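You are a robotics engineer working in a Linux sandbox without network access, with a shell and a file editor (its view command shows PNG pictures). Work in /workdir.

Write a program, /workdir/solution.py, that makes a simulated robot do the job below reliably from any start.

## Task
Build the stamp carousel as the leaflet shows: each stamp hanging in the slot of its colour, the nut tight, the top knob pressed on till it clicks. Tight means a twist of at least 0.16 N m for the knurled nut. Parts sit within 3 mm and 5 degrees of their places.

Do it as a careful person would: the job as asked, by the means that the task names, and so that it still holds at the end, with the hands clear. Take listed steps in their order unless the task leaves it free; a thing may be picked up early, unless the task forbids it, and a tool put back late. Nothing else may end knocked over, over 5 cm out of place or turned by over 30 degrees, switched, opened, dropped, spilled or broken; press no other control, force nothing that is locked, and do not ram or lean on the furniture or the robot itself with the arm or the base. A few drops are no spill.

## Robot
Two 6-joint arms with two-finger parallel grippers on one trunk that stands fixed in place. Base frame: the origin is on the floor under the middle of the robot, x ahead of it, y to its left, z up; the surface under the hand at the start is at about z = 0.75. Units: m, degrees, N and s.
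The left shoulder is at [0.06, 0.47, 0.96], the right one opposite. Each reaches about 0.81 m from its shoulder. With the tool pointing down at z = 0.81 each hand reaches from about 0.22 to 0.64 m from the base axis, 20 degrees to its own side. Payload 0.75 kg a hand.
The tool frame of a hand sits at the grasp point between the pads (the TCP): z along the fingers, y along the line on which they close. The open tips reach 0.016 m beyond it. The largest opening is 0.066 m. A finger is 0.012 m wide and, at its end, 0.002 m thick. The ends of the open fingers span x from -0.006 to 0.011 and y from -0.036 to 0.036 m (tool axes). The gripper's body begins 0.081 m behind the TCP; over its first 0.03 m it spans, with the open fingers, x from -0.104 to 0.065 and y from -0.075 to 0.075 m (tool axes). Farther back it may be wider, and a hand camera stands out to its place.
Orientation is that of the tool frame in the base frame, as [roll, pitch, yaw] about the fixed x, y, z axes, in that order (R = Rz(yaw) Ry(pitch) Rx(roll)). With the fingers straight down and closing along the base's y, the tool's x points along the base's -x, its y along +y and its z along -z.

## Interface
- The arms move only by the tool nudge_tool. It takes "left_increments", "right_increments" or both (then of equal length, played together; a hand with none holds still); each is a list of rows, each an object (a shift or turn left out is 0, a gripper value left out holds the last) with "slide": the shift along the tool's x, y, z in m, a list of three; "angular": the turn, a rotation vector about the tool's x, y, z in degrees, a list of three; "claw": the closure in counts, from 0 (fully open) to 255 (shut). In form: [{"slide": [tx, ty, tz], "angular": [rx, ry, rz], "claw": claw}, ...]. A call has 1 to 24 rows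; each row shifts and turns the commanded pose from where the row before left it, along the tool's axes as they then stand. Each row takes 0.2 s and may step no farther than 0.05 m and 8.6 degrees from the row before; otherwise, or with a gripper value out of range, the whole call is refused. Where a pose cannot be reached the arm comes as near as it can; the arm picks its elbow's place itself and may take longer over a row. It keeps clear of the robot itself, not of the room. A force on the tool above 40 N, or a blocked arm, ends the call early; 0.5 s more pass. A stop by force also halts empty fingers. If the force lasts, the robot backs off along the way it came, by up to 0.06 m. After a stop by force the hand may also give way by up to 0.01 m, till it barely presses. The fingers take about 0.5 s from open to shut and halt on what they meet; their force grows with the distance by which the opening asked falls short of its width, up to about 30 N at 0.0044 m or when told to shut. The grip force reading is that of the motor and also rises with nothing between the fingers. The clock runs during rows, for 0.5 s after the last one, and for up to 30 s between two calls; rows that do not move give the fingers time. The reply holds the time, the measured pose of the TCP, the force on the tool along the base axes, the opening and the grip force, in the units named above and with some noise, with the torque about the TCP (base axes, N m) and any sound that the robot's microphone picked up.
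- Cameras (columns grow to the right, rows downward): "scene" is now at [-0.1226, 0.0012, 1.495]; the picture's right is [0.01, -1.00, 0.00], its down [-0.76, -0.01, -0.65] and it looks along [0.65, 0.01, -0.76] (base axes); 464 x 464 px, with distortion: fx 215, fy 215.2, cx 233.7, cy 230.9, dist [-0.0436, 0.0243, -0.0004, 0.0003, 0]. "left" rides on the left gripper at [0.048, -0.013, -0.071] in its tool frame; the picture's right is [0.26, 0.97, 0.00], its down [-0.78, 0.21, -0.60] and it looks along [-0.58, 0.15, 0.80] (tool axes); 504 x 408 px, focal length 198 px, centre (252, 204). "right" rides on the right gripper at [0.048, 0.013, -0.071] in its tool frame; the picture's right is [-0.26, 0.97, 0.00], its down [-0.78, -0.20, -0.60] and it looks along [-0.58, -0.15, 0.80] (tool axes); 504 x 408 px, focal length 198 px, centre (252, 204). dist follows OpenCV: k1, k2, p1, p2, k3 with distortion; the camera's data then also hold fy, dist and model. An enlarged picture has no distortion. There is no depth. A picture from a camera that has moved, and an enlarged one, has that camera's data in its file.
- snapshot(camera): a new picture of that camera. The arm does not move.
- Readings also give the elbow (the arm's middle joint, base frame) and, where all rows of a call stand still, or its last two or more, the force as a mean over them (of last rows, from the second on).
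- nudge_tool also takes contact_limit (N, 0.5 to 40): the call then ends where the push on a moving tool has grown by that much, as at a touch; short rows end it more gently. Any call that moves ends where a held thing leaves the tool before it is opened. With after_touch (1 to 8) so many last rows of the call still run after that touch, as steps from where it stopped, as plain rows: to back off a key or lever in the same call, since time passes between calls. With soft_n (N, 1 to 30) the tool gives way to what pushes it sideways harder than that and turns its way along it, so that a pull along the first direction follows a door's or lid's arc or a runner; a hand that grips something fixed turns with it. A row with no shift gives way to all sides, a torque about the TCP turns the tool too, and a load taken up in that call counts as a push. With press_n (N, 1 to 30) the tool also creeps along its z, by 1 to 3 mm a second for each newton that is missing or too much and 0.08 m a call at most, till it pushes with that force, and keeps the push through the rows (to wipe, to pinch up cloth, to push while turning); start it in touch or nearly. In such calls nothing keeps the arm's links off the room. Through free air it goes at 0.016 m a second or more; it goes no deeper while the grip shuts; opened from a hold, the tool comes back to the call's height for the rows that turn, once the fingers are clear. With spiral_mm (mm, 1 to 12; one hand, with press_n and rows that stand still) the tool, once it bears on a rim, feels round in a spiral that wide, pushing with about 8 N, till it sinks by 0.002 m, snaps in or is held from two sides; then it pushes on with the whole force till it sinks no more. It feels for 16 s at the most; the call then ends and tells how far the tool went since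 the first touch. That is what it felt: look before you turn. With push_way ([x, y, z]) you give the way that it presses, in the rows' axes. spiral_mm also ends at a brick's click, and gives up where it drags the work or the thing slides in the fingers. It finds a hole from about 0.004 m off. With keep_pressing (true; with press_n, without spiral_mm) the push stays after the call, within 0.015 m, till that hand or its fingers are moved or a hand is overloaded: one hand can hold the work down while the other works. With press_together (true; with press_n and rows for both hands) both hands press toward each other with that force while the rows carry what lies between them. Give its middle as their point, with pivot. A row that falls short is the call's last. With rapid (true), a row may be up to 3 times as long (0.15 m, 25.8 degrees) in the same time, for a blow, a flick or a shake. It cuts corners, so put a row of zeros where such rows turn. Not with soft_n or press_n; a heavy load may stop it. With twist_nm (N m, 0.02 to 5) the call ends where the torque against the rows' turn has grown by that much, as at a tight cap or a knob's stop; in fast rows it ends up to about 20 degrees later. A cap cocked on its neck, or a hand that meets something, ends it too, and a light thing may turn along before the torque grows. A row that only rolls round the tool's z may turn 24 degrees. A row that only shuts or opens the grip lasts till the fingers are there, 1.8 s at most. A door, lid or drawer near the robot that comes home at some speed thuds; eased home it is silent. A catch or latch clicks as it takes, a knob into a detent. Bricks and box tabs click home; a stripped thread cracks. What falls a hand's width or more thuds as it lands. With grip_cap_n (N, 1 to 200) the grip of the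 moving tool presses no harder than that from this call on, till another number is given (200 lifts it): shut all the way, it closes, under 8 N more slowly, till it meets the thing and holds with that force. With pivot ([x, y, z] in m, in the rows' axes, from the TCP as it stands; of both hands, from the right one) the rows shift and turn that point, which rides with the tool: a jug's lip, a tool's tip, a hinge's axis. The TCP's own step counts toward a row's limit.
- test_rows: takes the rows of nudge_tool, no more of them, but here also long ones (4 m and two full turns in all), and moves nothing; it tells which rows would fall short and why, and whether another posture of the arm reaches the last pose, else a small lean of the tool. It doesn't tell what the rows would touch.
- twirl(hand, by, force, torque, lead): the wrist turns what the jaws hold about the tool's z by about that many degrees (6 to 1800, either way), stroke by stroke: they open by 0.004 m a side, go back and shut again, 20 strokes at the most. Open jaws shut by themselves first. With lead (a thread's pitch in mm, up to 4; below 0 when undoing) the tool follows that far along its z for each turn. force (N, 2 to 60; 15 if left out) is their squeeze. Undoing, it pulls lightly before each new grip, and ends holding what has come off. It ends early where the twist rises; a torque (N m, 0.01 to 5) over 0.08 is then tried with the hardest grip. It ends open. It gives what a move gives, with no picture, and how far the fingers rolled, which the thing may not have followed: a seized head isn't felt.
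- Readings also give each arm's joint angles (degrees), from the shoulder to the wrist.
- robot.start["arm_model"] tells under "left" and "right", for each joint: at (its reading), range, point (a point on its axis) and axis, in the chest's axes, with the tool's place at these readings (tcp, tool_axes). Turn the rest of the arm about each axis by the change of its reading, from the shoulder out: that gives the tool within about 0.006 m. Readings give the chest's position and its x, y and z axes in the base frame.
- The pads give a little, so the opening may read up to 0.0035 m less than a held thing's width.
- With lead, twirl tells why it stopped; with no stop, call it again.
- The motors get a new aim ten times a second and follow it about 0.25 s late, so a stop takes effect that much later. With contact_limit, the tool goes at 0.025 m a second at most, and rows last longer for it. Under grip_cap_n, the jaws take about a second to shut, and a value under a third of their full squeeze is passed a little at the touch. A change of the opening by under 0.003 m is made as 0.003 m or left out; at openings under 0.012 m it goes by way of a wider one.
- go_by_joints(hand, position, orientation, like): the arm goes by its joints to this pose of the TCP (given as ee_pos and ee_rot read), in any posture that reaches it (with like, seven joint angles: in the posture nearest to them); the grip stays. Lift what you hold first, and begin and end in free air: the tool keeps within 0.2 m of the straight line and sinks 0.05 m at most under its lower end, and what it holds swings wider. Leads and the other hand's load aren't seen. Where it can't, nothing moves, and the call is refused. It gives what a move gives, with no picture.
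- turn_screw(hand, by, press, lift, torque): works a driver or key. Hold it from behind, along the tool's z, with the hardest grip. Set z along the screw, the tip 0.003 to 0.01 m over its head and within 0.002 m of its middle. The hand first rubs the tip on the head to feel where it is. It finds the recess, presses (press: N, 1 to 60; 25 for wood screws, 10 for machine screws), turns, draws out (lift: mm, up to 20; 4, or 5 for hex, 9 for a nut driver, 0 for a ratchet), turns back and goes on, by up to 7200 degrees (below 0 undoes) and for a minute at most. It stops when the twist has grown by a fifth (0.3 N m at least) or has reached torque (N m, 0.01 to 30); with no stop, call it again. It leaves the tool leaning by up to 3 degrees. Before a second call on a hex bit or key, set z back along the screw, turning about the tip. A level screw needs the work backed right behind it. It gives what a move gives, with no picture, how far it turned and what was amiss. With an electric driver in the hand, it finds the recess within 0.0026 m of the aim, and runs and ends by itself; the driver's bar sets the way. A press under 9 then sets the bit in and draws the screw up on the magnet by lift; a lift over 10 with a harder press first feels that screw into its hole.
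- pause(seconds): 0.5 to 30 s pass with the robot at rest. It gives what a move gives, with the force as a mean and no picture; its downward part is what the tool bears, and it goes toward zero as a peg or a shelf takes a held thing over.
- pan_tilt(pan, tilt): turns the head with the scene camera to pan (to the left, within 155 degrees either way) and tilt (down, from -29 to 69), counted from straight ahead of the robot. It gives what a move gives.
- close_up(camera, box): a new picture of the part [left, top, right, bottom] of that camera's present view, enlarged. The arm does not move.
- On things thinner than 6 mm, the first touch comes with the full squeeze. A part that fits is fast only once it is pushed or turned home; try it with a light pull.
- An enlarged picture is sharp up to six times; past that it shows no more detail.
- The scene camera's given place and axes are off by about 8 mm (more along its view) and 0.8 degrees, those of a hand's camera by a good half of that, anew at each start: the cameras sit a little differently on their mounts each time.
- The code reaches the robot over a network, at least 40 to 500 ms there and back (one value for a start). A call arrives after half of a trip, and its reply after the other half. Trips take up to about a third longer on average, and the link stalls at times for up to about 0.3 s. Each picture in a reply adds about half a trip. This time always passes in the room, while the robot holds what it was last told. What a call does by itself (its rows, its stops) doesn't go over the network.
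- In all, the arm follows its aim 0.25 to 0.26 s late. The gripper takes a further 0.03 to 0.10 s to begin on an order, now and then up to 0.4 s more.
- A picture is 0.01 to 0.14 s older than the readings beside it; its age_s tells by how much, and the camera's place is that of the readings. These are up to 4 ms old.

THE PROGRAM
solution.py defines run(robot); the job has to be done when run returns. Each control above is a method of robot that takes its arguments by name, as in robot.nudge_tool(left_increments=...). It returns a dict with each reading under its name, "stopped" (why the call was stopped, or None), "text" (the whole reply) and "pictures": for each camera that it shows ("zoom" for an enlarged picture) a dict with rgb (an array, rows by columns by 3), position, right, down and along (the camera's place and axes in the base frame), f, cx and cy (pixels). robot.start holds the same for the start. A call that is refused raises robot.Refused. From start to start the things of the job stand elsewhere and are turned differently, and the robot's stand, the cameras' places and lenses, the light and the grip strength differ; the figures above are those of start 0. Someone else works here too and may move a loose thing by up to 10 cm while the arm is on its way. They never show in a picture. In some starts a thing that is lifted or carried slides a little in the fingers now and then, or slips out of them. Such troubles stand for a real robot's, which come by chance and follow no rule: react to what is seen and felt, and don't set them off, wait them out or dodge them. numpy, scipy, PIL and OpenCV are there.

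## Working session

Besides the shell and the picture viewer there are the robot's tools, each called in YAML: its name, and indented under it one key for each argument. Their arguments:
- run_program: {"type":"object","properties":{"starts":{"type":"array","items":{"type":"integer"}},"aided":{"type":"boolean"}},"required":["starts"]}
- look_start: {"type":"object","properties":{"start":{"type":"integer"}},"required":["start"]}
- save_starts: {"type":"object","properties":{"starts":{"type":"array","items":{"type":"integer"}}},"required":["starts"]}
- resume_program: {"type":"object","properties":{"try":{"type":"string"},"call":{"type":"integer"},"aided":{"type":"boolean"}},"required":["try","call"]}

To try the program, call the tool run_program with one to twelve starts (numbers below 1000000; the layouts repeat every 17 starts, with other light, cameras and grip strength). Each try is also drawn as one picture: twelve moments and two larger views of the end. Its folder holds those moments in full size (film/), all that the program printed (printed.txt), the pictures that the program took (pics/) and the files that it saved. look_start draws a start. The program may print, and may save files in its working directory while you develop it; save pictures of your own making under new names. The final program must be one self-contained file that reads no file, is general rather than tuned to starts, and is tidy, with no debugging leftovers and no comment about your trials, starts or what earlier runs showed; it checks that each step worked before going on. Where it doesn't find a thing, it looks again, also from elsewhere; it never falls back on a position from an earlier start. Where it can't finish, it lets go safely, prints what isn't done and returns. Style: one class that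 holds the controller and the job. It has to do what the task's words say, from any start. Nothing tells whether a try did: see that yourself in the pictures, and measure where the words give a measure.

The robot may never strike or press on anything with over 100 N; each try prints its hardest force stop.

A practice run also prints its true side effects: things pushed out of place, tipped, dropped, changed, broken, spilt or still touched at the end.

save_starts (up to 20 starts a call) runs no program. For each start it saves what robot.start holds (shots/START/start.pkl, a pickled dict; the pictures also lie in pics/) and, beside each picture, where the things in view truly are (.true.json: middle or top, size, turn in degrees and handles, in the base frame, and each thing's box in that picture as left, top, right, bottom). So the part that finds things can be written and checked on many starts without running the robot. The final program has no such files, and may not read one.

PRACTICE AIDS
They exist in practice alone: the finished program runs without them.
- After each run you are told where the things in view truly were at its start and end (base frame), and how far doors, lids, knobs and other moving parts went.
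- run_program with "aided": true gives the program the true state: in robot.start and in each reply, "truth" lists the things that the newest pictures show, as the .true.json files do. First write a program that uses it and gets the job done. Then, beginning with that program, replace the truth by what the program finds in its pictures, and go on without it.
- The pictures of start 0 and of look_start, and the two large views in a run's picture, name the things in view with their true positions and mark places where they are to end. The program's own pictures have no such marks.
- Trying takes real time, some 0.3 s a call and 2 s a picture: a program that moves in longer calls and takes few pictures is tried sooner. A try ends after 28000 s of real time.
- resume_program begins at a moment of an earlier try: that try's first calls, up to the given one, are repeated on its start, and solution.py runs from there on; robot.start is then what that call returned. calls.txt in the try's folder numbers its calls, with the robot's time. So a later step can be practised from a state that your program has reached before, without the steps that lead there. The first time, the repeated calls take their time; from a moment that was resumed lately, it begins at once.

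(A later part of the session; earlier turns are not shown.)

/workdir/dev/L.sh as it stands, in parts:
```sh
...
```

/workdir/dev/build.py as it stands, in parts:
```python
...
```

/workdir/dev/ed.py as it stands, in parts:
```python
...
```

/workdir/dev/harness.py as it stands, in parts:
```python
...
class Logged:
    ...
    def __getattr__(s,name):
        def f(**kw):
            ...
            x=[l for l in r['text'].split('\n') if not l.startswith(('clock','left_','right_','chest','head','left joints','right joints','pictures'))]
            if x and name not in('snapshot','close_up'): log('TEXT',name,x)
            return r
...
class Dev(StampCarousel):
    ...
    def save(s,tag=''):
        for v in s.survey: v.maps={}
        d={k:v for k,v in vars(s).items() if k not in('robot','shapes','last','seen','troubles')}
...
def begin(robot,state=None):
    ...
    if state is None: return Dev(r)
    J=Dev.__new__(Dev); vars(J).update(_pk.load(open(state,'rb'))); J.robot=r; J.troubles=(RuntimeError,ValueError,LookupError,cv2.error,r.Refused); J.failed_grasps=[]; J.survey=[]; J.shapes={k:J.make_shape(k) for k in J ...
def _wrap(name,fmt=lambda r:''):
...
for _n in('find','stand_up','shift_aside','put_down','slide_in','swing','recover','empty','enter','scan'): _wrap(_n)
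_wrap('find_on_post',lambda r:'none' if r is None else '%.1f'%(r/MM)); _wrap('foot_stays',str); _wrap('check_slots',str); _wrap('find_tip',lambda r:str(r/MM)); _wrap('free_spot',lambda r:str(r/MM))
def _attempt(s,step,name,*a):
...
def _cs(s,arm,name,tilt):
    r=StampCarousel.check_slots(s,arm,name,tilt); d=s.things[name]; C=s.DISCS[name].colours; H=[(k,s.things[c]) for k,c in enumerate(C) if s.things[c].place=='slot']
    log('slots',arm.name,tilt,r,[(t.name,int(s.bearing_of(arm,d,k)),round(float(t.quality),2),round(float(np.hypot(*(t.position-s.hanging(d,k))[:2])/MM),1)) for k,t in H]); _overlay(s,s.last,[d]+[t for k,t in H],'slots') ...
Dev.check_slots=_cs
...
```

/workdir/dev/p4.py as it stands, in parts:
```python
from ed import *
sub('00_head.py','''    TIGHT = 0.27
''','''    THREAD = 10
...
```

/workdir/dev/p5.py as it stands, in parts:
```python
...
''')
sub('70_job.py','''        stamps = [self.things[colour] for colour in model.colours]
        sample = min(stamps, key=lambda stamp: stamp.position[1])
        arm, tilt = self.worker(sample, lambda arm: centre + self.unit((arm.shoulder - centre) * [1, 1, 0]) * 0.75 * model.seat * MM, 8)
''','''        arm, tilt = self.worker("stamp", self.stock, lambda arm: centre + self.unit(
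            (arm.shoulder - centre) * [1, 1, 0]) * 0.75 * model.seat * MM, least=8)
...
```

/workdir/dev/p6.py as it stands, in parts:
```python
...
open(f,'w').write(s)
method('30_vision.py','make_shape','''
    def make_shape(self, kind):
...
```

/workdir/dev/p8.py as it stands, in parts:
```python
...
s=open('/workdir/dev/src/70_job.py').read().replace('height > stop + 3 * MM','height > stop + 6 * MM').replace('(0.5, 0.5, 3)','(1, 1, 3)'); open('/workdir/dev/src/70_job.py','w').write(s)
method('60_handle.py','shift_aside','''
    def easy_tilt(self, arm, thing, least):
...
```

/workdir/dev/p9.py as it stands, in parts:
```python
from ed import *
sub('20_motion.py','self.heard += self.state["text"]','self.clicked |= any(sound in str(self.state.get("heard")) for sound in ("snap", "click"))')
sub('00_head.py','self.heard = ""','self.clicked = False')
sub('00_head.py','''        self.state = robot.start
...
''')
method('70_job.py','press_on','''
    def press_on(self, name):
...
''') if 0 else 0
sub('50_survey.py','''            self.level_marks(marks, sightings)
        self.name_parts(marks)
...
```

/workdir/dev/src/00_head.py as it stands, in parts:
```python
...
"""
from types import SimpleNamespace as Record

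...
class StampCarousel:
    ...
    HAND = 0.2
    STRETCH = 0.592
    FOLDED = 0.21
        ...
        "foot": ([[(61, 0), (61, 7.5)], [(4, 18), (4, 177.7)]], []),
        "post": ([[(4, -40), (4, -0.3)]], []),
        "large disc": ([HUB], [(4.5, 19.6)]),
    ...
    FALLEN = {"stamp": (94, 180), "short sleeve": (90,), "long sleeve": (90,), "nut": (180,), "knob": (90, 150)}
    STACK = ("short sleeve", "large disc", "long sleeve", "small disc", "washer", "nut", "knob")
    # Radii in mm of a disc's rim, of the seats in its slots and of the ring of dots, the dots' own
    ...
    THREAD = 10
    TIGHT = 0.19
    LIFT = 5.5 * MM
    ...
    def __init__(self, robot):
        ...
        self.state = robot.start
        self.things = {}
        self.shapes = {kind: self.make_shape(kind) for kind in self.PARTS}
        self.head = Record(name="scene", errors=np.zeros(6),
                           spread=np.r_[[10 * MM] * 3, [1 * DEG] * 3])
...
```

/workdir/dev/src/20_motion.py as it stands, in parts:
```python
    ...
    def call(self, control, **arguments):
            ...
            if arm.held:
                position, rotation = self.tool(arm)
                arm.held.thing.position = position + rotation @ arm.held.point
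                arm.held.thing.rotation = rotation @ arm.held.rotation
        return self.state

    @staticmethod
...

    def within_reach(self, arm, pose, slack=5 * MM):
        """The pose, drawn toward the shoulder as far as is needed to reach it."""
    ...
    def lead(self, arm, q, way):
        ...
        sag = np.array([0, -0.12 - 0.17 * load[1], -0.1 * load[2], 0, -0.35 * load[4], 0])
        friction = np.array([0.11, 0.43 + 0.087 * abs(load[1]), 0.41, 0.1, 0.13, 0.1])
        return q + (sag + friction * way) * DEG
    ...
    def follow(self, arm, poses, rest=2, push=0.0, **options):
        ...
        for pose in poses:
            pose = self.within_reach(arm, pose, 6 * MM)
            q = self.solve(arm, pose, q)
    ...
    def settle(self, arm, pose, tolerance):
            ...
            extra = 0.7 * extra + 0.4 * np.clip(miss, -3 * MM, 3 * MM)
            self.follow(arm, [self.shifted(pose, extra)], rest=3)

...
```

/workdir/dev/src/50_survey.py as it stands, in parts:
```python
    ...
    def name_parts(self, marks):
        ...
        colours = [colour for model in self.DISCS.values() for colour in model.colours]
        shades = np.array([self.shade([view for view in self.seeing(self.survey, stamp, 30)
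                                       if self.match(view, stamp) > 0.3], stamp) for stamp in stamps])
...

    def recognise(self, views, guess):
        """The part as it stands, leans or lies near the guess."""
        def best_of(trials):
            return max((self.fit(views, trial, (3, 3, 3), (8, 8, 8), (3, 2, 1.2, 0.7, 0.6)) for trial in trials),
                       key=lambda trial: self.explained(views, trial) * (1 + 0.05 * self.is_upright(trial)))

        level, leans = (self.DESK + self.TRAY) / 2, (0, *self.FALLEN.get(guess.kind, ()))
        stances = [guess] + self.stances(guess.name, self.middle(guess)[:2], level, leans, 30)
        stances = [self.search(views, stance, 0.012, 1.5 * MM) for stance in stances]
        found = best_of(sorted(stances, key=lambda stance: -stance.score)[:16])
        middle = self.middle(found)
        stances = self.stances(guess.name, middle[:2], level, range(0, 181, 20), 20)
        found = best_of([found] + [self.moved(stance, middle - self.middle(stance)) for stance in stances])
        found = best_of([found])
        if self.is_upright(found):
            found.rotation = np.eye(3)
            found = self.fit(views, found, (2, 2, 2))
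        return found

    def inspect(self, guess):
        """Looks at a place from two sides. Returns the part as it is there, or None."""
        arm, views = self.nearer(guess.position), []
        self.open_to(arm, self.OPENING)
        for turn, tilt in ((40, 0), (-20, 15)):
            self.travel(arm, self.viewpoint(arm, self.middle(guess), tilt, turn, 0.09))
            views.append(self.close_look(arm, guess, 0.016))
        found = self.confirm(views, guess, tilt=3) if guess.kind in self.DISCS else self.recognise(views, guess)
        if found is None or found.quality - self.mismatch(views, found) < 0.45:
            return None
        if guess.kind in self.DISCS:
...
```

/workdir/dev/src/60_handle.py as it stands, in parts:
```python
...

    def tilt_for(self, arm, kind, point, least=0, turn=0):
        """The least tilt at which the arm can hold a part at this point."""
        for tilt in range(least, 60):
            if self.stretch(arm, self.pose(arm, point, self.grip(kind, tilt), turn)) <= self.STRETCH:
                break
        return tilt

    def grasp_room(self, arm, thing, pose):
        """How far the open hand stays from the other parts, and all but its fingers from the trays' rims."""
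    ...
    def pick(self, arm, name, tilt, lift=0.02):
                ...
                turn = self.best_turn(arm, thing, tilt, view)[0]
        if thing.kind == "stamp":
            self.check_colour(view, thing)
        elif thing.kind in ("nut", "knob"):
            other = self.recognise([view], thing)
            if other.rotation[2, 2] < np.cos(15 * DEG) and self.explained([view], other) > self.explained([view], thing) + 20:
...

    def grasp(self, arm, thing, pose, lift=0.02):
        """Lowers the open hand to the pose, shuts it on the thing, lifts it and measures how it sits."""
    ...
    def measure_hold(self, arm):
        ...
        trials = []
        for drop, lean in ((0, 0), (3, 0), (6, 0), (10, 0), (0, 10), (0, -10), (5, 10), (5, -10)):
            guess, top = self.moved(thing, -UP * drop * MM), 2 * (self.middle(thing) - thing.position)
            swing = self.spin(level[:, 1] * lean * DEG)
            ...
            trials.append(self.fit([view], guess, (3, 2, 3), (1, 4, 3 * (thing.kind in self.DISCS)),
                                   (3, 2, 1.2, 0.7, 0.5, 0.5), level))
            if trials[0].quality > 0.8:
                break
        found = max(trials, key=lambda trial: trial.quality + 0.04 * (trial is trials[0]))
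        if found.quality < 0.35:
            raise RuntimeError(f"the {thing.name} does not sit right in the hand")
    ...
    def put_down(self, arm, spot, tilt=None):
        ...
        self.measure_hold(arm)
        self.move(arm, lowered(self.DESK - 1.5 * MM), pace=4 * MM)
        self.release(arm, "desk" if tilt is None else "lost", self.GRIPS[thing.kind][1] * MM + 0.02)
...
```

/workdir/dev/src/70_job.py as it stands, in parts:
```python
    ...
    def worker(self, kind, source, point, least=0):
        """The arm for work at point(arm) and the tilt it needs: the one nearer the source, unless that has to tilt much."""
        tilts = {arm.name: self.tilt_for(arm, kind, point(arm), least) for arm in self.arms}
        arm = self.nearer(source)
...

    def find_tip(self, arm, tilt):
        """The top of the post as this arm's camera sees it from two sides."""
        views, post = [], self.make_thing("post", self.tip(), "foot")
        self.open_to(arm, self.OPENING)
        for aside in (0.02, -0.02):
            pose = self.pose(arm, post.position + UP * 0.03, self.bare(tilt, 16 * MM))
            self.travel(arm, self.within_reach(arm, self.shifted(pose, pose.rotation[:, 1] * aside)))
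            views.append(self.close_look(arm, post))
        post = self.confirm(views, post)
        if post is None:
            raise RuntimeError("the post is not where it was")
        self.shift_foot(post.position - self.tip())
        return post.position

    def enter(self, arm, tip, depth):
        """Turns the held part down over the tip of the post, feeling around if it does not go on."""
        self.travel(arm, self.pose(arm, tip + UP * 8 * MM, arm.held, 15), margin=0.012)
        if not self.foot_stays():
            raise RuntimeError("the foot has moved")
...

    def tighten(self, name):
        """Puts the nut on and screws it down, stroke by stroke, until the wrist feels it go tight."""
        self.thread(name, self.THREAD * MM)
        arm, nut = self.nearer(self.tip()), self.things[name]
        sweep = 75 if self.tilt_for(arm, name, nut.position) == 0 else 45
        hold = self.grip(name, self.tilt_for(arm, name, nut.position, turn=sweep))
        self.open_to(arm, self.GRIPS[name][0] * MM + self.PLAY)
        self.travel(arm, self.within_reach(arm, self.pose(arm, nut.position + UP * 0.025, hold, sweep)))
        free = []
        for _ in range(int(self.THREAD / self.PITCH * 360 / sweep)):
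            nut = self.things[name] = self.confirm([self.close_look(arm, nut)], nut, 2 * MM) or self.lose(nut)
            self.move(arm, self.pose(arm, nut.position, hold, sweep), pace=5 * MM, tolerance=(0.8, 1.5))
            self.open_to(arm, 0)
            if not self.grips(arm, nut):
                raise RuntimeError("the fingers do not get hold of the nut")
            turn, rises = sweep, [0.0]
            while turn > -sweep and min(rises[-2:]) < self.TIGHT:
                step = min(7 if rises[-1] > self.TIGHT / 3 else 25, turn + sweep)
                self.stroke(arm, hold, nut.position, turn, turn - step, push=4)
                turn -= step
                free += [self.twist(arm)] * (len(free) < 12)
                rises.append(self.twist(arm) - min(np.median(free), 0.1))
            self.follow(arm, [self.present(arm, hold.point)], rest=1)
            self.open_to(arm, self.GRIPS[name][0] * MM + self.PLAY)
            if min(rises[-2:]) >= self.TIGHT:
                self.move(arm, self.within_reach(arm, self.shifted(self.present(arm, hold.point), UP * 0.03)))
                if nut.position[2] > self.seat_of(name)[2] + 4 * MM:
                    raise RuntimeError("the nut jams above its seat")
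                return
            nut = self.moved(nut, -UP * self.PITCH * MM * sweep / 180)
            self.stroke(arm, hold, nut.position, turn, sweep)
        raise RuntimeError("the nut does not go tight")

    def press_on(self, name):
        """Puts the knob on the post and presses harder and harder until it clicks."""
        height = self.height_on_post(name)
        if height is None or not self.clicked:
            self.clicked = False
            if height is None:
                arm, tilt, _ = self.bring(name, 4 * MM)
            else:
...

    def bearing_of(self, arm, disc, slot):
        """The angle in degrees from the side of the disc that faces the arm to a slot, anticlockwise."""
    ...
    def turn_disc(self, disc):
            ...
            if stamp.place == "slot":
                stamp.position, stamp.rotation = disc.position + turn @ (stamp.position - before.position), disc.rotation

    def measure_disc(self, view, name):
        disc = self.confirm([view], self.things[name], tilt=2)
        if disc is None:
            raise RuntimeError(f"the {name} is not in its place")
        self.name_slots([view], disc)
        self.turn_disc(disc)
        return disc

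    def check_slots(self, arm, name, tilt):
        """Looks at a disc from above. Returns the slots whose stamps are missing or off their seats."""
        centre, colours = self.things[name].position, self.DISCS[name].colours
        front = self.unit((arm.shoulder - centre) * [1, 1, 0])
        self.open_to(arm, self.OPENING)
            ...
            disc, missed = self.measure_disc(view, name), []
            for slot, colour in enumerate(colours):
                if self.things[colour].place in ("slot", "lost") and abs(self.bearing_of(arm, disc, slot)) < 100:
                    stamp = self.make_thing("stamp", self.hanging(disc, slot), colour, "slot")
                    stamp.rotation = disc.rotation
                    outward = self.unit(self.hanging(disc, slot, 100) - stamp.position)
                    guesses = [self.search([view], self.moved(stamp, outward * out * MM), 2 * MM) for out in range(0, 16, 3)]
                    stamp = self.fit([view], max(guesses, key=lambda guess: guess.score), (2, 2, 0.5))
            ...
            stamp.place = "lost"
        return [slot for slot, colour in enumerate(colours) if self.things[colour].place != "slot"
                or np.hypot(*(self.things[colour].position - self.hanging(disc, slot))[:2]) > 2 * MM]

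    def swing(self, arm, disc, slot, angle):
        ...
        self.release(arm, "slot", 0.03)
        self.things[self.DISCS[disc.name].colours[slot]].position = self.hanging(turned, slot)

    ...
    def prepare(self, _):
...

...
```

View /workdir/pics/a.png

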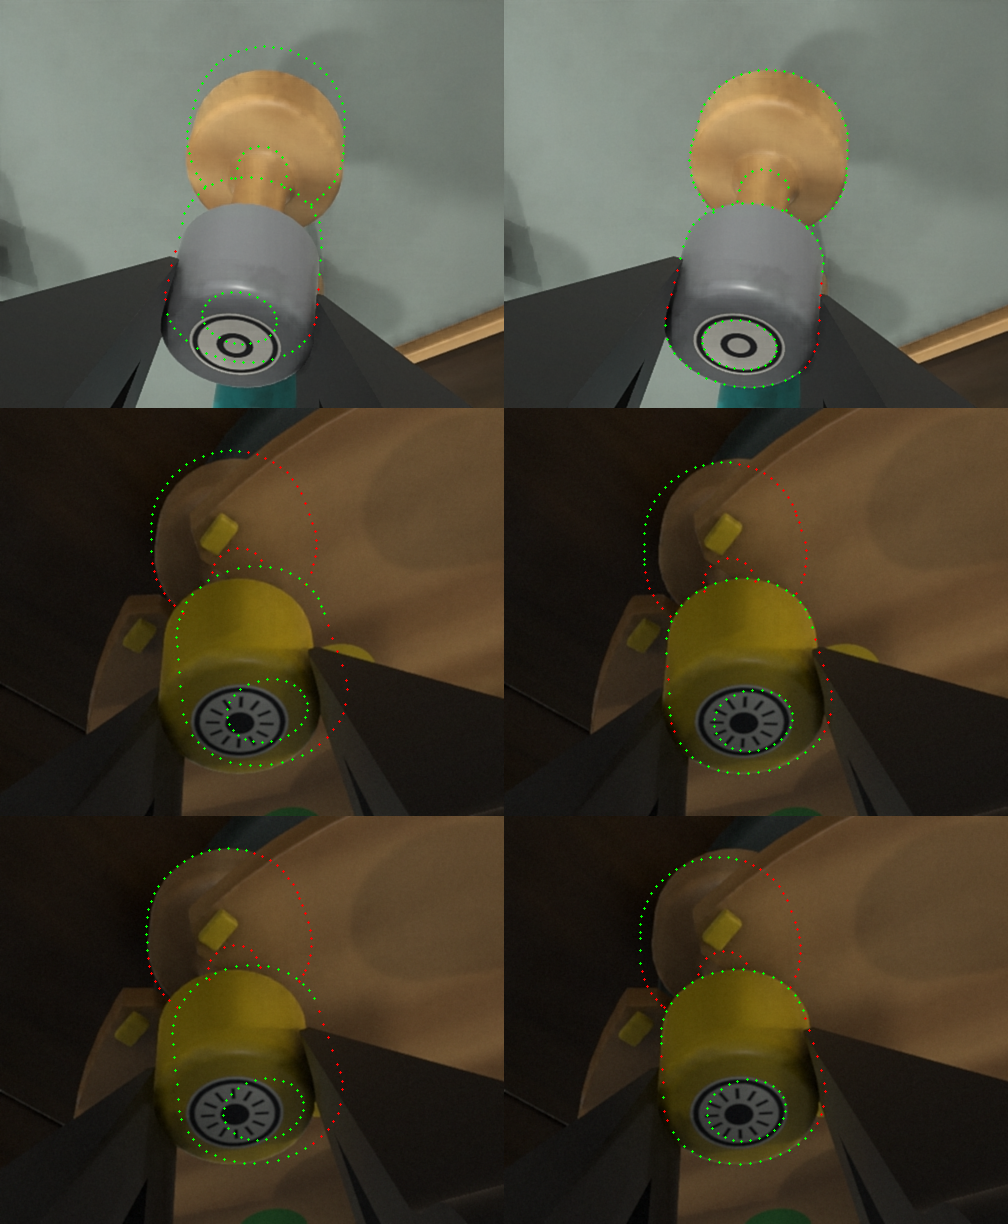

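```bash
cd /workdir/dev; cp -r src src_bak2; cat > p10.py <<'E'
from ed import *
# model of the tip, symmetric parts, cache
sub('00_head.py','"post": ([[(4, -40), (4, -0.3)]], []),','"post": ([[(4, -40), (4, -1), (3, 0)]], [(3, 0)]),')
sub('00_head.py','''    STACK = (''','''    REVERSIBLE = ("short sleeve", "long sleeve", "washer")
    STACK = (''')
sub('00_head.py','''        self.things = {}
''','''        self.things = {}
        self.studied = []
''')
sub('00_head.py','TIGHT = 0.19','TIGHT = 0.2')
method('30_vision.py','layer','''
    def layer(self, view, level):
        """The smoothed picture at 1 / 2**level of its size, and the size of its grain."""
        if not view.maps:
            self.studied.append(view)
            if len(self.studied) > 20:
                self.studied.pop(0).maps.clear()
        if ("layer", level) not in view.maps:
            image = view.rgb.astype(np.float32)
            if level:
                image = cv2.resize(image, None, fx=0.5 ** level, fy=0.5 ** level, interpolation=cv2.INTER_AREA)
            image = cv2.GaussianBlur(image, (0, 0), 0.7)
            grain = np.median(np.linalg.norm(image[::3, 2::3] - image[::3, :-2:3], axis=2)) / 2
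            view.maps["layer", level] = image, 1.5 * grain + 0.5
        return view.maps["layer", level]
''')
sub('50_survey.py','self.seeing(self.survey, stamp, 30)','self.seeing(self.survey, stamp, 18)')
method('50_survey.py','recognise','''
    def recognise(self, views, guess):
        """The part as it stands, leans or lies near the guess."""
        def best_of(trials):
            fits = [self.fit(views, trial, (3, 3, 3), (8, 8, 8), (3, 2, 1.2, 0.7, 0.6)) for trial in trials]
            return max(map(self.better_end_up, fits),
                       key=lambda fit: self.explained(views, fit) * (1 + 0.05 * self.is_upright(fit)))

        level, leans = (self.DESK + self.TRAY) / 2, (0, *self.FALLEN.get(guess.kind, ()))
        stances = [guess] + self.stances(guess.name, self.middle(guess)[:2], level, leans, 30)
        stances = [self.search(views, stance, 0.012, 1.5 * MM) for stance in stances]
        found = best_of(sorted(stances, key=lambda stance: -stance.score)[:16])
        if guess.kind in ("nut", "knob") or found.quality < 0.65:
            middle = self.middle(found)
            stances = self.stances(guess.name, middle[:2], level, range(0, 181, 20), 20)
            found = best_of([found] + [self.moved(stance, middle - self.middle(stance)) for stance in stances])
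        found = best_of([found])
        if self.is_upright(found):
            found.rotation = np.eye(3)
            found = self.fit(views, found, (2, 2, 2))
        return found

    def better_end_up(self, thing):
        """Counts the upper end as the top of a part whose two ends are alike."""
        if thing.kind in self.REVERSIBLE and thing.rotation[2, 2] < 0:
            thing.position = 2 * self.middle(thing) - thing.position
            thing.rotation = thing.rotation * [1, -1, -1]
        return thing
''')
sub('70_job.py','''        self.find_small_parts()
''','''        self.find_small_parts()
        self.survey = []
''')
# motion
sub('20_motion.py','0.43 + 0.087 * abs(load[1]), 0.41, 0.1, 0.13, 0.1]','0.5 + 0.087 * abs(load[1]), 0.38, 0.1, 0.15, 0.1]')
sub('20_motion.py','''            self.follow(arm, [self.shifted(pose, extra)], rest=3)''','''            self.follow(arm, [self.shifted(pose, share * (extra + miss) - miss) for share in (0.3, 0.6, 0.85, 1)])''')
# handling
method('60_handle.py','tilt_for','''
    def tilt_for(self, arm, kind, point, least=0, turn=0):
        """The least tilt at which the arm can hold a part at this point."""
        tilt = least
        while tilt < 59 and self.stretch(arm, self.pose(arm, point, self.grip(kind, tilt), turn)) > self.STRETCH:
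            tilt += 1
        return tilt
''')
sub('60_handle.py','''        if thing.kind == "stamp":
            self.check_colour(view, thing)
''','''        if thing.kind == "stamp":
            self.check_colour(view, thing)
            thing.position, thing.rotation = self.shoulder_of(thing) - UP * self.SHOULDER * MM, np.eye(3)
''')
sub('60_handle.py','''        position, rotation = self.tool(arm)
        thing.place = "hand"
        arm.held = Record(thing=thing, point=(thing.position - position) @ rotation * [1, 0, 1],
                          rotation=rotation.T @ thing.rotation, up=thing.rotation[:, 2] @ rotation)
''','''        thing.place, arm.held = "hand", self.hold_on(arm, thing)
''')
sub('60_handle.py','''    def grasp(self, arm''','''    def hold_on(self, arm, thing):
        """How the thing sits in fingers that have just shut on it."""
        position, rotation = self.tool(arm)
        return Record(thing=thing, point=(thing.position - position) @ rotation * [1, 0, 1],
                      rotation=rotation.T @ thing.rotation, up=thing.rotation[:, 2] @ rotation)

    def grasp(self, arm''')
sub('60_handle.py','''        for drop, lean in ((0, 0), (3, 0), (6, 0), (10, 0), (0, 10), (0, -10), (5, 10), (5, -10)):
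''','''        for drop, lean in product((0, -3, 3, 6, 10), (0, 6, -6, 12, -12, 18, -18, 24, -24)):
''')
sub('60_handle.py','''                                   (3, 2, 1.2, 0.7, 0.5, 0.5), level))
            if trials[0].quality > 0.8:
                break
        found = max(trials, key=lambda trial: trial.quality + 0.04 * (trial is trials[0]))
''','''                                   (2, 1.2, 0.7, 0.5, 0.5), level))
            if trials[0].quality > 0.66:
                break
        found = self.likeliest([view], trials)
''')
sub('50_survey.py','''    def recognise(self''','''    def likeliest(self, views, fits):
        """The first of the fits, unless another one explains the pictures clearly better."""
        scores = [self.explained(views, fit) for fit in fits]
        return fits[np.argmax(scores) if max(scores) > 1.15 * scores[0] + 4 else 0]

    def recognise(self''')
sub('00_head.py','from types import','from itertools import product\nfrom types import')
sub('60_handle.py','lowered(self.DESK - 1.5 * MM)','lowered(self.DESK - 0.5 * MM)')
# job
method('70_job.py','find_tip','''
    def find_tip(self, arm, tilt):
        """The top of the post as this arm's camera sees it from two sides, found by way of the uppermost part."""
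        views, post = [], self.make_thing("post", self.tip(), "foot")
        self.open_to(arm, self.OPENING)
        for aside in (0.02, -0.02):
            pose = self.pose(arm, post.position + UP * 0.03, self.bare(tilt, 16 * MM))
            self.travel(arm, self.within_reach(arm, self.shifted(pose, pose.rotation[:, 1] * aside)))
            views.append(self.close_look(arm, post, 0.012))
        parts = [post] + [self.things[name] for name in self.STACK[3:] if self.things[name].place == "post"][-1:]
        shifts = self.grid(7 * MM, MM).reshape(-1, 3)
        scores = sum(self.evidence(view, part, shifts, MM, True) for view, part in product(views, parts))
        post = self.fit(views, self.moved(post, shifts[scores.argmax()]), (2, 2, 1))
        if post.quality < 0.35:
            raise RuntimeError("the post is not where it was")
        self.shift_foot(post.position - self.tip())
        return post.position
''')
method('70_job.py','stroke','''
    def stroke(self, arm, hold, path, first, last, push=0.0):
        """Turns the hand about the vertical from first to last, with the hold at the point path(turn)."""
        turns = np.linspace(first, last, int(abs(last - first) / (4 if push else 8)) + 2)[1:]
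        self.follow(arm, [self.pose(arm, path(turn), hold, turn) for turn in turns], push=push)
''')
method('70_job.py','tighten','''
    def tighten(self, name):
        """Puts the nut on and screws it down, stroke by stroke, until the wrist feels it go tight."""
        self.thread(name, self.THREAD * MM)
        arm, nut = self.nearer(self.tip()), self.things[name]
        sweep = 75 if self.tilt_for(arm, name, nut.position) == 0 else 45
        grip = self.grip(name, self.tilt_for(arm, name, nut.position + UP * 5 * MM, turn=sweep))
        width, home, twists = self.GRIPS[name][0] * MM + self.PLAY, nut.position, []
        self.open_to(arm, width)
        self.travel(arm, self.within_reach(arm, self.pose(arm, nut.position + UP * 0.025, grip, sweep)))
        for _ in range(int(self.THREAD / self.PITCH * 360 / sweep)):
            nut = self.confirm([self.close_look(arm, nut)], nut, 3 * MM) or self.lose(self.things[name])
            self.shift_foot(nut.position - self.tip())
            self.things[name] = nut
            self.move(arm, self.pose(arm, nut.position - UP * MM, grip, sweep), pace=4 * MM, tolerance=(1.2, 2.5))
            self.open_to(arm, 0)
            if not self.grips(arm, nut):
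                raise RuntimeError("the fingers do not get hold of the nut")
            tight = self.screw(arm, nut, home, sweep, twists)
            self.open_to(arm, width)
            if tight:
                self.move(arm, self.within_reach(arm, self.shifted(self.present(arm, grip.point), UP * 0.03)))
                if nut.position[2] > self.seat_of(name)[2] + 4 * MM:
                    raise RuntimeError("the nut jams above its seat")
                return
            nut = self.moved(nut, -UP * self.PITCH * MM * sweep / 180)
            self.stroke(arm, grip, lambda _: nut.position, -sweep, sweep)
        raise RuntimeError("the nut does not go tight")

    def screw(self, arm, nut, home, sweep, twists):
        """One stroke with the nut in the fingers, which also keeps the foot from creeping away from home.

        Notes the twists that it feels and returns whether the last two were those of a tight nut.
        """
        hold = self.hold_on(arm, nut)
        start = self.present(arm, hold.point).point
        way = np.clip((home - nut.position) / 2, -3 * MM, 3 * MM) * [1, 1, 0] - UP * self.PITCH * MM * sweep / 180

        def rise(count):
            return min(twists[-count:]) - min(np.median(twists[:12]), 0.1) if len(twists) >= count else 0

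        turn, tight = sweep, False
        while turn > -sweep and not tight:
            snug = rise(1) > self.TIGHT / 2
            step = min(8 if snug else 25, turn + sweep)
            self.stroke(arm, hold, lambda at: start + way * (sweep - at) / (2 * sweep), turn, turn - step, 7 if snug else 4)
            turn -= step
            twists.append(self.twist(arm))
            tight = rise(2) >= self.TIGHT
        self.follow(arm, [self.present(arm, hold.point)], rest=1)
        return tight
''')
sub('70_job.py','''    def bearing_of(self''','''    def shoulder_of(self, stamp):
        """The middle of the underside of a stamp's cap."""
        return stamp.position + stamp.rotation[:, 2] * self.SHOULDER * MM

    def bearing_of(self''')
sub('70_job.py','''                stamp.position, stamp.rotation = disc.position + turn @ (stamp.position - before.position), disc.rotation
''','''                stamp.position = disc.position + turn @ (stamp.position - before.position)
                stamp.rotation = turn @ stamp.rotation
''')
method('70_job.py','measure_disc','''
    def measure_disc(self, view, name):
        known = self.things[name]
        guesses = known, self.search([view], known, 7 * MM, yaws=self.yaws(known))
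        disc = self.likeliest([view], [self.fit([view], guess, (3, 3, 1), (2, 2, 3)) for guess in guesses])
        if disc.quality < 0.4:
            raise RuntimeError(f"the {name} is not in its place")
        self.name_slots([view], disc)
        self.turn_disc(disc)
        return disc
''')
sub('70_job.py','''                    stamp = self.make_thing("stamp", self.hanging(disc, slot), colour, "slot")
                    stamp.rotation = disc.rotation
                    outward = self.unit(self.hanging(disc, slot, 100) - stamp.position)
''','''                    seat, stamp = self.slot_point(disc, slot, model.seat), self.make_thing("stamp", UP, colour, "slot")
                    stamp.position, stamp.rotation = seat - disc.rotation[:, 2] * self.SHOULDER * MM, disc.rotation
                    outward = self.unit(self.slot_point(disc, slot, model.rim) - seat)
''')
sub('70_job.py','''        centre, colours = self.things[name].position, self.DISCS[name].colours
''','''        centre, model = self.things[name].position, self.DISCS[name]
''')
sub('70_job.py','''            for slot, colour in enumerate(colours):
                if self''','''            for slot, colour in enumerate(model.colours):
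                if self''')
sub('70_job.py','''        return [slot for slot, colour in enumerate(colours) if self.things[colour].place != "slot"
                or np.hypot(*(self.things[colour].position - self.hanging(disc, slot))[:2]) > 2 * MM]
''','''        stamps = [self.things[colour] for colour in model.colours]
        return [slot for slot, stamp in enumerate(stamps) if stamp.place != "slot"
                or np.hypot(*(self.shoulder_of(stamp) - self.slot_point(disc, slot, model.seat))[:2]) > 2 * MM]
''')
sub('70_job.py','''        self.things[self.DISCS[disc.name].colours[slot]].position = self.hanging(turned, slot)
''','''        stamp = self.things[self.DISCS[disc.name].colours[slot]]
        stamp.position, stamp.rotation = self.hanging(turned, slot), np.eye(3)
''')
E
python3 p10.py; sed -i 's/np.hypot(\*(t.position-s.hanging(d,k))\[:2\])/np.hypot(*(s.shoulder_of(t)-s.slot_point(d,k,s.DISCS[name].seat))[:2])/; s/not in(.robot.,.shapes.,.last.,.seen.,.troubles.)/not in("robot","shapes","last","seen","troubles","studied")/; s/J.survey=\[\]; J.shapes/J.survey=[]; J.studied=[]; J.shapes/; s/for v in s.survey: v.maps={}/pass/' harness.py
cat >> harness.py <<'E'
def _md(s,view,name):
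    t=s.things[name]
    try:
        f=StampCarousel.measure_disc(s,view,name); log('disc',name,'q%.2f'%f.quality,(f.position-t.position)/MM,lean(f.rotation),'yaw %.1f'%np.degrees(s.angle_of(f.rotation@t.rotation.T)[2])); return f
    finally: _overlay(s,view,[s.things[name]],'disc')
Dev.measure_disc=_md
def _ft(s,arm,tilt):
    t=s.tip()
    try: r=StampCarousel.find_tip(s,arm,tilt); log('tip',arm.name,tilt,r/MM,(r-t)/MM); return r
    finally: _overlay(s,s.last,[s.make_thing('post',s.tip(),'foot')],'tip')
Dev.find_tip=_ft
E
sed -i "s/J.survey=\[\]; V={}/J.survey=[]; J.studied=[]; V={}/" t29.py
cat > t43.py <<'E'
from t40 import *
for st,n,known,view,held in D:
    view=full(view); s=J
    guesses = known, s.search([view], known, 7 * MM, yaws=s.yaws(known))
    F=[s.fit([view], guess, (3, 3, 1), (2, 2, 3)) for guess in guesses]; f=s.likeliest([view],F)
    y=[np.degrees(s.angle_of(x.rotation@known.rotation.T)[2]) for x in F]
    if abs(y[0]-y[1])>.7 or f.quality<.62: print(st,n,held,known.name,*['q%.2f e%.0f yaw %.1f %s |'%(x.quality,s.explained([view],x),a,np.round((x.position-known.position)/MM,1)) for x,a in zip(F,y)],'->',int(f is F[1]))
E
OMP_NUM_THREADS=1 python3 t43.py
```

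```text
1 208 True large disc q0.69 e28 yaw -0.1 [-0.1  0.1 -0.3] | q0.69 e25 yaw 6.0 [-0.2  0.1 -0.2] | -> 0
1 221 True large disc q0.60 e23 yaw -0.7 [ 0.  1. -0.] | q0.69 e26 yaw -6.0 [ 0.3  0.9 -0. ] | -> 0
1 360 False large disc q0.59 e51 yaw 0.6 [-0.3 -0.4  0. ] | q0.77 e119 yaw 3.1 [-0.3 -0.5 -0.1] | -> 1
3 600 True small disc q0.41 e45 yaw 0.1 [ 0.6 -0.1  0.1] | q0.41 e45 yaw 0.1 [ 0.6 -0.1  0.1] | -> 0
3 623 True small disc q0.60 e46 yaw -0.0 [ 0.4  0.2 -0.4] | q0.45 e43 yaw 5.6 [ 0.4 -0.1 -0.5] | -> 0
3 826 False small disc q0.56 e41 yaw -0.5 [-0.9  0.9  0.1] | q0.71 e108 yaw 0.8 [-1.5  1.1 -0.5] | -> 1
5 343 False large disc q0.64 e54 yaw -0.9 [-0.2 -0.3  0.2] | q0.80 e152 yaw -3.2 [-0.3 -0.3  0.2] | -> 1
6 194 True large disc q0.61 e56 yaw -0.0 [ 0.  -0.1 -0.2] | q0.61 e56 yaw -0.0 [ 0.  -0.1 -0.2] | -> 0
6 209 False large disc q0.61 e64 yaw 0.4 [ 0.3  0.3 -0.2] | q0.61 e71 yaw 1.2 [ 0.4  0.4 -0. ] | -> 0
6 278 False large disc q0.47 e40 yaw -0.4 [-0.2  0.5 -0. ] | q0.83 e145 yaw -2.4 [-0.8  0.7  0. ] | -> 1
6 375 False large disc q0.45 e60 yaw 0.4 [-0.1 -0.   0. ] | q0.82 e146 yaw -3.8 [-0.4  0.   0.1] | -> 1
6 467 False large disc q0.47 e73 yaw -0.5 [-0.2 -0.1 -0.2] | q0.79 e155 yaw 3.8 [-0.2 -0.1 -0.1] | -> 1
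6 484 False large disc q0.50 e52 yaw 0.3 [ 0.1  0.2 -0.1] | q0.83 e161 yaw 2.6 [ 0.1 -0.4 -0.1] | -> 1
6 572 False large disc q0.63 e62 yaw 1.0 [-0.4  0.1  0.1] | q0.78 e133 yaw 3.4 [-0.4  0.1  0.1] | -> 1
7 195 True large disc q0.57 e39 yaw -0.2 [ 0.  -0.1 -0.2] | q0.66 e36 yaw 4.0 [-0.  -0.1 -0.1] | -> 0
7 515 True small disc q0.72 e11 yaw 0.2 [ 0.   0.1 -0.1] | q0.56 e9 yaw 1.1 [-0.9  1.9 -0. ] | -> 0
7 532 False small disc q0.42 e14 yaw -0.2 [ 0.7 -0.9 -0.1] | q0.71 e128 yaw -3.0 [ 1.1 -1.7  0.1] | -> 1
```

```bash
cd /workdir; sed -i 's/if disc.quality < 0.4:/if disc.quality < 0.35:/' dev/src/70_job.py; dev/L.sh 033_start8 100 150 230 | grep -v -E "colour|>check" | head -40; dev/L.sh 033_start1 375 420 200 | grep -v -E "stops so far|colour|>check" | head -30
```

```text
103 inspect knob [ 423.2 -277.4 768. ] q0.80 m0.75 [ 423.3 -278.1 767.6] 754.6 axis [ 0. 0. 100.]
103 SAVE before thread short sleeve t=254 cpu=125
103 >stand_up short sleeve
103 >free_spot short sleeve -0.28206
105 <free_spot [ 355.4 -232.1 752. ]
109 confirm short sleeve q0.96 [0. 0.1 0.1] [-0.5 0.2] yaw 0.0
111 settle [ 0.9 1.5 -0.1] -> [-0.3 -1.1 -0.5] 1
112 move [292.2 -44.1 789.5] [ 0.1 2. -3.2] F [-3. -4. 7.4]
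118 settle [ 0.1 2. -3.2] -> [-1.6 -0.8 -1. ] 6
119 TEXT nudge_tool ['stops so far: 1, the hardest at 40 N', 'stopped in row 1 (right hand): the force on the tool passed its limit at 40 N (the readings are from after the stop); the commanded pose is now the measured one']
120 TEXT go_by_joints ['stops so far: 1, the hardest at 40 N']
121 TEXT nudge_tool ['stops so far: 1, the hardest at 40 N']
122 TEXT nudge_tool ['stops so far: 1, the hardest at 40 N']
122 move [292.2 -44.1 809.5] [-0.1 -0.2 1.1] F [ 2.1 1.8 -7.7]
122 TROUBLE the fingers do not get hold of the short sleeve | thread:1588 bring:1568 ready:1455 stand_up:1444 grasp:1320
122 >recover
123 TEXT nudge_tool ['stops so far: 1, the hardest at 40 N']
124 TEXT nudge_tool ['stops so far: 1, the hardest at 40 N']
124 move [295.8 -37.8 832.6] [-0.8 -0.7 -0.1] F [ 0.4 3.4 -8. ]
125 TEXT nudge_tool ['stops so far: 1, the hardest at 40 N']
126 TEXT nudge_tool ['stops so far: 1, the hardest at 40 N']
126 >foot_stays
127 <foot_stays True
127 >stand_up short sleeve
127 >free_spot short sleeve -0.28206
128 <free_spot [ 355.4 -232.1 752. ]
129 TEXT nudge_tool ['stops so far: 1, the hardest at 40 N']
130 TEXT nudge_tool ['stops so far: 1, the hardest at 40 N']
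131 TEXT nudge_tool ['stops so far: 1, the hardest at 40 N']
132 confirm short sleeve q0.95 [-2.3 -4.6 0.1] [-0.5 0.1] yaw 0.0
133 TEXT nudge_tool ['stops so far: 1, the hardest at 40 N']
133 settle [ 0.3 1. -1.5] -> [ 0.3 1. -1.5] 0
134 TEXT nudge_tool ['stops so far: 1, the hardest at 40 N']
134 move [289.9 -48.6 789.1] [-0.1 -0.4 -3.6] F [ -6.9 -15.7 7. ]
135 TEXT nudge_tool ['stops so far: 1, the hardest at 40 N']
136 TEXT nudge_tool ['stops so far: 1, the hardest at 40 N']
137 TEXT nudge_tool ['stops so far: 1, the hardest at 40 N']
138 TEXT nudge_tool ['stops so far: 1, the hardest at 40 N']
139 TEXT nudge_tool ['stops so far: 1, the hardest at 40 N']
140 TEXT nudge_tool ['stops so far: 1, the hardest at 40 N']
375 move [409.6 33. 783.5] [-0.5 -0.5 -1.1] F [-15.6 -23.4 -0.6]
376 hold right red q0.80 w20.4 [10.9 -0.3 57.9] d [ 0.1 -0.1 -0.4] [ 0.2 -0.2 -0. ]
376 >swing right large disc 0 -2.797476638129364
377 move [418.7 37.2 783.2] [ 1.2 -1.3 -0.7] F [0.1 1.5 3.1]
379 move [417.2 39.7 776.8] [1.7 0.5 4.2] F [6.7 9.1 3.7]
382 move [414.4 38.4 801.8] [0.5 0.3 1.4] F [-1. -1. -6.9]
382 SAVE before hang large disc t=858 cpu=135
385 confirm large disc q0.74 [-0.1 -0.4 -0. ] [-0.1 -0.2] yaw -1.4
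385 slots right 11 [5] [('red', -31, 0.93, 0.3), ('orange', 28, 0.92, 1.1), ('yellow', 88, 0.93, 0.8), ('green', 148, 0.87, 0.1), ('blue', -151, 0.93, 0.6)]
385 PICK right red 11 [415.7 40.2 775.6]
388 confirm red q0.89 [ 0.1 0.1 -0.5] [-0.1 -0.2] yaw 0.0
390 settle [0.1 2.3 2.7] -> [-0.4 0.2 -2.5] 1
391 move [415.8 40.3 775. ] [-0.4 0.3 -0.7] F [3.8 4. 5.1]
391 settle [-0.4 0.3 -0.7] -> [-0.4 0.3 -0.7] 0
393 move [416.2 40. 778.1] [ 0. -2.2 -6.2] F [-6.7 -8.1 -7.1]
394 hold right red q0.85 w20.4 [11.5 0.3 56.7] d [0.6 0.3 0.9] [ 0. -0.4 0. ]
394 >swing right large disc 0 61.52669641090193
395 move [416.6 40.9 781.1] [ 0.1 -0.9 -0. ] F [-18.7 -26.3 -0.7]
397 move [463.8 3. 774.6] [-0.4 0.3 -1.1] F [-17.2 -20.5 1.7]
400 move [465. 2.4 806.3] [ 0.2 0. -1.3] F [-2. -3.1 -6.6]
400 SAVE before hang large disc t=890 cpu=135
403 confirm large disc q0.83 [ 0.5 -0. -0.3] [-0.2 0. ] yaw -0.0
405 confirm large disc q0.76 [0.3 0.3 0.2] [-0.3 0.1] yaw -0.0
405 slots right 11 [5] [('red', 29, 0.9, 1.3), ('orange', 89, 0.9, 0.9), ('yellow', 150, 0.93, 0.8), ('green', -149, 0.87, 0.4), ('blue', -90, 0.93, 1.0)]
405 >slide_in right large disc 5 11
405 PICK right purple 11 [ 470.6 -147.9 755. ]
408 confirm purple q0.87 [ 0.3 0.2 -0.6] [-0. 0.] yaw 0.0
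409 settle [ 0. -0.5 -0.1] -> [ 0. -0.5 -0.1] 0
410 move [ 470.9 -147.8 754.4] [-0.8 -0.9 -0.7] F [2.3 2.1 5.1]
411 settle [-0.8 -0.9 -0.7] -> [0.3 0.2 0.7] 1
```

```bash
cd /workdir/dev; cat > /tmp/a.py <<'E'
import sys; sys.path.insert(0,'/workdir/dev')
from off import *
f=open('/workdir/runs/033_start3/calls.pkl','rb'); J=StampCarousel(Record(start=decode(pickle.load(f)[2]),Refused=OSError)); a=J.left
for e in (10,15,20,24,30,36,42,46,50,55,60):
    q=np.radians([38,46,e,0,82,0]); p,R,ax,pts=J.chain(a,q); Jm=J.jacobian(p,ax,pts); tau=np.array([0,-5.5,1.5,0,0,0]); F=np.linalg.solve(Jm.T,tau)[:3]
    print(e,'%.4f'%np.linalg.norm(p-R[:,2]*.2-a.shoulder),np.linalg.norm(F).round(1))
E
OMP_NUM_THREADS=1 python3 /tmp/a.py; grep -h -o -E "F \[[^]]*\]" ../runs/033_start*/log.txt | tr -d 'F[]' | awk '{f=sqrt($1*$1+$2*$2+$3*$3); n[int(f/5)*5]++} END{for(k in n) print k,n[k]}' | sort -n; grep -h "stopped in" ../runs/033_start*/log.txt | cut -c1-150
```

```text
10 0.6057 1309.8
15 0.6054 422.9
20 0.6040 182.4
24 0.6020 125.6
30 0.5977 85.9
36 0.5917 65.6
42 0.5841 53.4
46 0.5782 47.6
50 0.5715 43.1
55 0.5622 38.6
60 0.5518 35.2
0 30
5 454
10 110
15 64
20 24
25 71
30 23
119 TEXT nudge_tool ['stops so far: 1, the hardest at 40 N', 'stopped in row 1 (right hand): the force on the tool passed its limit at 40 N (the readi
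```

```bash
cd /workdir; grep -h "File" runs/033_start0/log.txt | head -2; cd dev; cat > p11.py <<'E'
from ed import *
sub('00_head.py','STRETCH = 0.592','STRETCH = 0.58')
sub('20_motion.py','def within_reach(self, arm, pose, slack=5 * MM)','def within_reach(self, arm, pose, slack=8 * MM)')
sub('20_motion.py','self.within_reach(arm, pose, 6 * MM)','self.within_reach(arm, pose, 0.012)')
E
python3 p11.py; grep -n "within_reach(.*, 0)" src/*; cat e10.py; ls /workdir/shots | head -40 | tr '\n' ' '
```

```text
  File "solution.py", line 1962, in main
  File "solution.py", line 1857, in work
src/50_survey.py:35:            pose = self.within_reach(arm, self.pose(arm, point, self.bare(tilt * ease, distance), turn), 0)
src/50_survey.py:38:                pose = self.within_reach(arm, pose, 0)
def run(robot):
    J=begin(robot,'/workdir/runs/021_start33/state_0450.pkl'); J.heard=''; J.stock=np.array([.35,-.15,.755]); J.back=.488
    J.things['knob'].place='lost'; J.things['knob'].position=np.array([.416,-.388,.75])
    try: J.attempt(J.press_on,'knob',1)
    except Exception: log('CRASH',_tb.format_exc()[-300:])
    J.save('end')
0 1 10 11 12 13 14 15 16 2 3 4 5 6 7 8 9 
```

```bash
cd /workdir/dev; cat > e11.py <<'E'
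def drops(J,names,seed):
    rng=np.random.default_rng(seed)
    def drop(name):
        J.ready(name); t=J.things[name]; arm=J.nearer(t.position); tilt=J.tilt_for(arm,t.kind,t.position+UP*.03)
        spot=J.free_spot(t,rng.uniform(-.25,.15),[(arm,20)])
        J.pick(arm,name,tilt)
        pose=J.pose(arm,spot+UP*.03,J.tilted(arm.held,tilt+38),rng.uniform(-50,50)); J.travel(arm,J.within_reach(arm,pose))
        log('DROP',name,spot/MM); J.open_to(arm,J.OPENING); J.call('pause',seconds=1)
    def stand(name):
        J.ready(name); f=J.inspect(J.things[name]); log('STANDS',name,f is not None and J.is_upright(f))
        if f is None or not J.is_upright(f): J.lose(J.things[name])
    for name in names:
        try:
            J.done=1; J.attempt(drop,name,2); J.recover(); J.attempt(stand,name,4)
        except J.troubles: log('FAILED',name)
def run(robot):
    J=begin(robot)
    try:
        J.attempt(J.prepare,'parts',2); J.done=1; d=np.hypot(*(J.things['foot'].position-J.left.shoulder)[:2]); log('cwd',_os.getcwd(),d)
        if d<.53: drops(J,['red','long sleeve','black','short sleeve','white','knob'],int(d*1e4))
        else: J.work()
    except Exception: log('CRASH',_tb.format_exc()); print('CRASH',_tb.format_exc()[-300:])
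    J.save('end'); _overlay(J,J.look(J.head,J.tip()-UP*.08,.11),[],'end')
E
sed -i "s/if x and name not in('snapshot','close_up'): log/x=[l for l in x if not l.startswith('stops so far')]\n            if x and name not in('snapshot','close_up'): log/" harness.py; cd ..; python3 dev/build.py dev/e11.py; python3 -m pyflakes solution.py 2>/dev/null | head; cd dev; OMP_NUM_THREADS=1 timeout 300 python3 prof.py ../runs/033_start8 | head -30
```

```text
2060 lines
rss MB 288.424 cpu 30.923913037
         15654144 function calls (15637216 primitive calls) in 30.610 seconds

   Ordered by: cumulative time
   List reduced from 381 to 22 due to restriction <22>

   ncalls  tottime  percall  cumtime  percall filename:lineno(function)
        1    0.000    0.000   30.610   30.610 /workdir/dev/core.py:1894(prepare)
        1    0.000    0.000   17.322   17.322 /workdir/dev/core.py:1216(find_small_parts)
     1934    0.432    0.000   15.465    0.008 /workdir/dev/core.py:728(fit)
        1    0.002    0.002   13.286   13.286 /workdir/dev/core.py:983(calibrate)
     8938    1.004    0.000   11.441    0.001 /workdir/dev/core.py:697(edges)
    11735    1.862    0.000   11.089    0.001 /workdir/dev/core.py:755(evidence)
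        5    0.001    0.000    9.298    1.860 /workdir/dev/core.py:1093(candidates)
       14    0.244    0.017    8.137    0.581 /workdir/dev/core.py:796(sweep)
28583/25759    0.004    0.000    8.027    0.000 {built-in method builtins.next}
        5    0.001    0.000    8.024    1.605 /workdir/dev/core.py:1167(inspect)
      169    0.015    0.000    7.859    0.047 /workdir/dev/core.py:876(sight_marks)
        5    0.001    0.000    7.517    1.503 /workdir/dev/core.py:1139(recognise)
       12    0.001    0.000    7.363    0.614 /workdir/dev/core.py:1141(best_of)
    12927    0.552    0.000    6.179    0.000 /workdir/dev/core.py:674(visible)
    22019    0.237    0.000    6.162    0.000 /workdir/dev/core.py:690(contour)
    22019    0.375    0.000    5.535    0.000 /workdir/dev/core.py:647(outline)
     2740    0.007    0.000    4.984    0.002 /workdir/dev/core.py:752(match)
   741353    4.380    0.000    4.380    0.000 {method 'reduce' of 'numpy.ufunc' objects}
    41273    2.007    0.000    3.987    0.000 /workdir/dev/core.py:655(in_sight)
    23185    1.385    0.000    3.315    0.000 /workdir/dev/core.py:631(body_outline)
201705/188309    0.180    0.000    3.205    0.000 {built-in method builtins.sum}
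    11734    0.829    0.000    3.151    0.000 /workdir/dev/core.py:545(grain_map)
```

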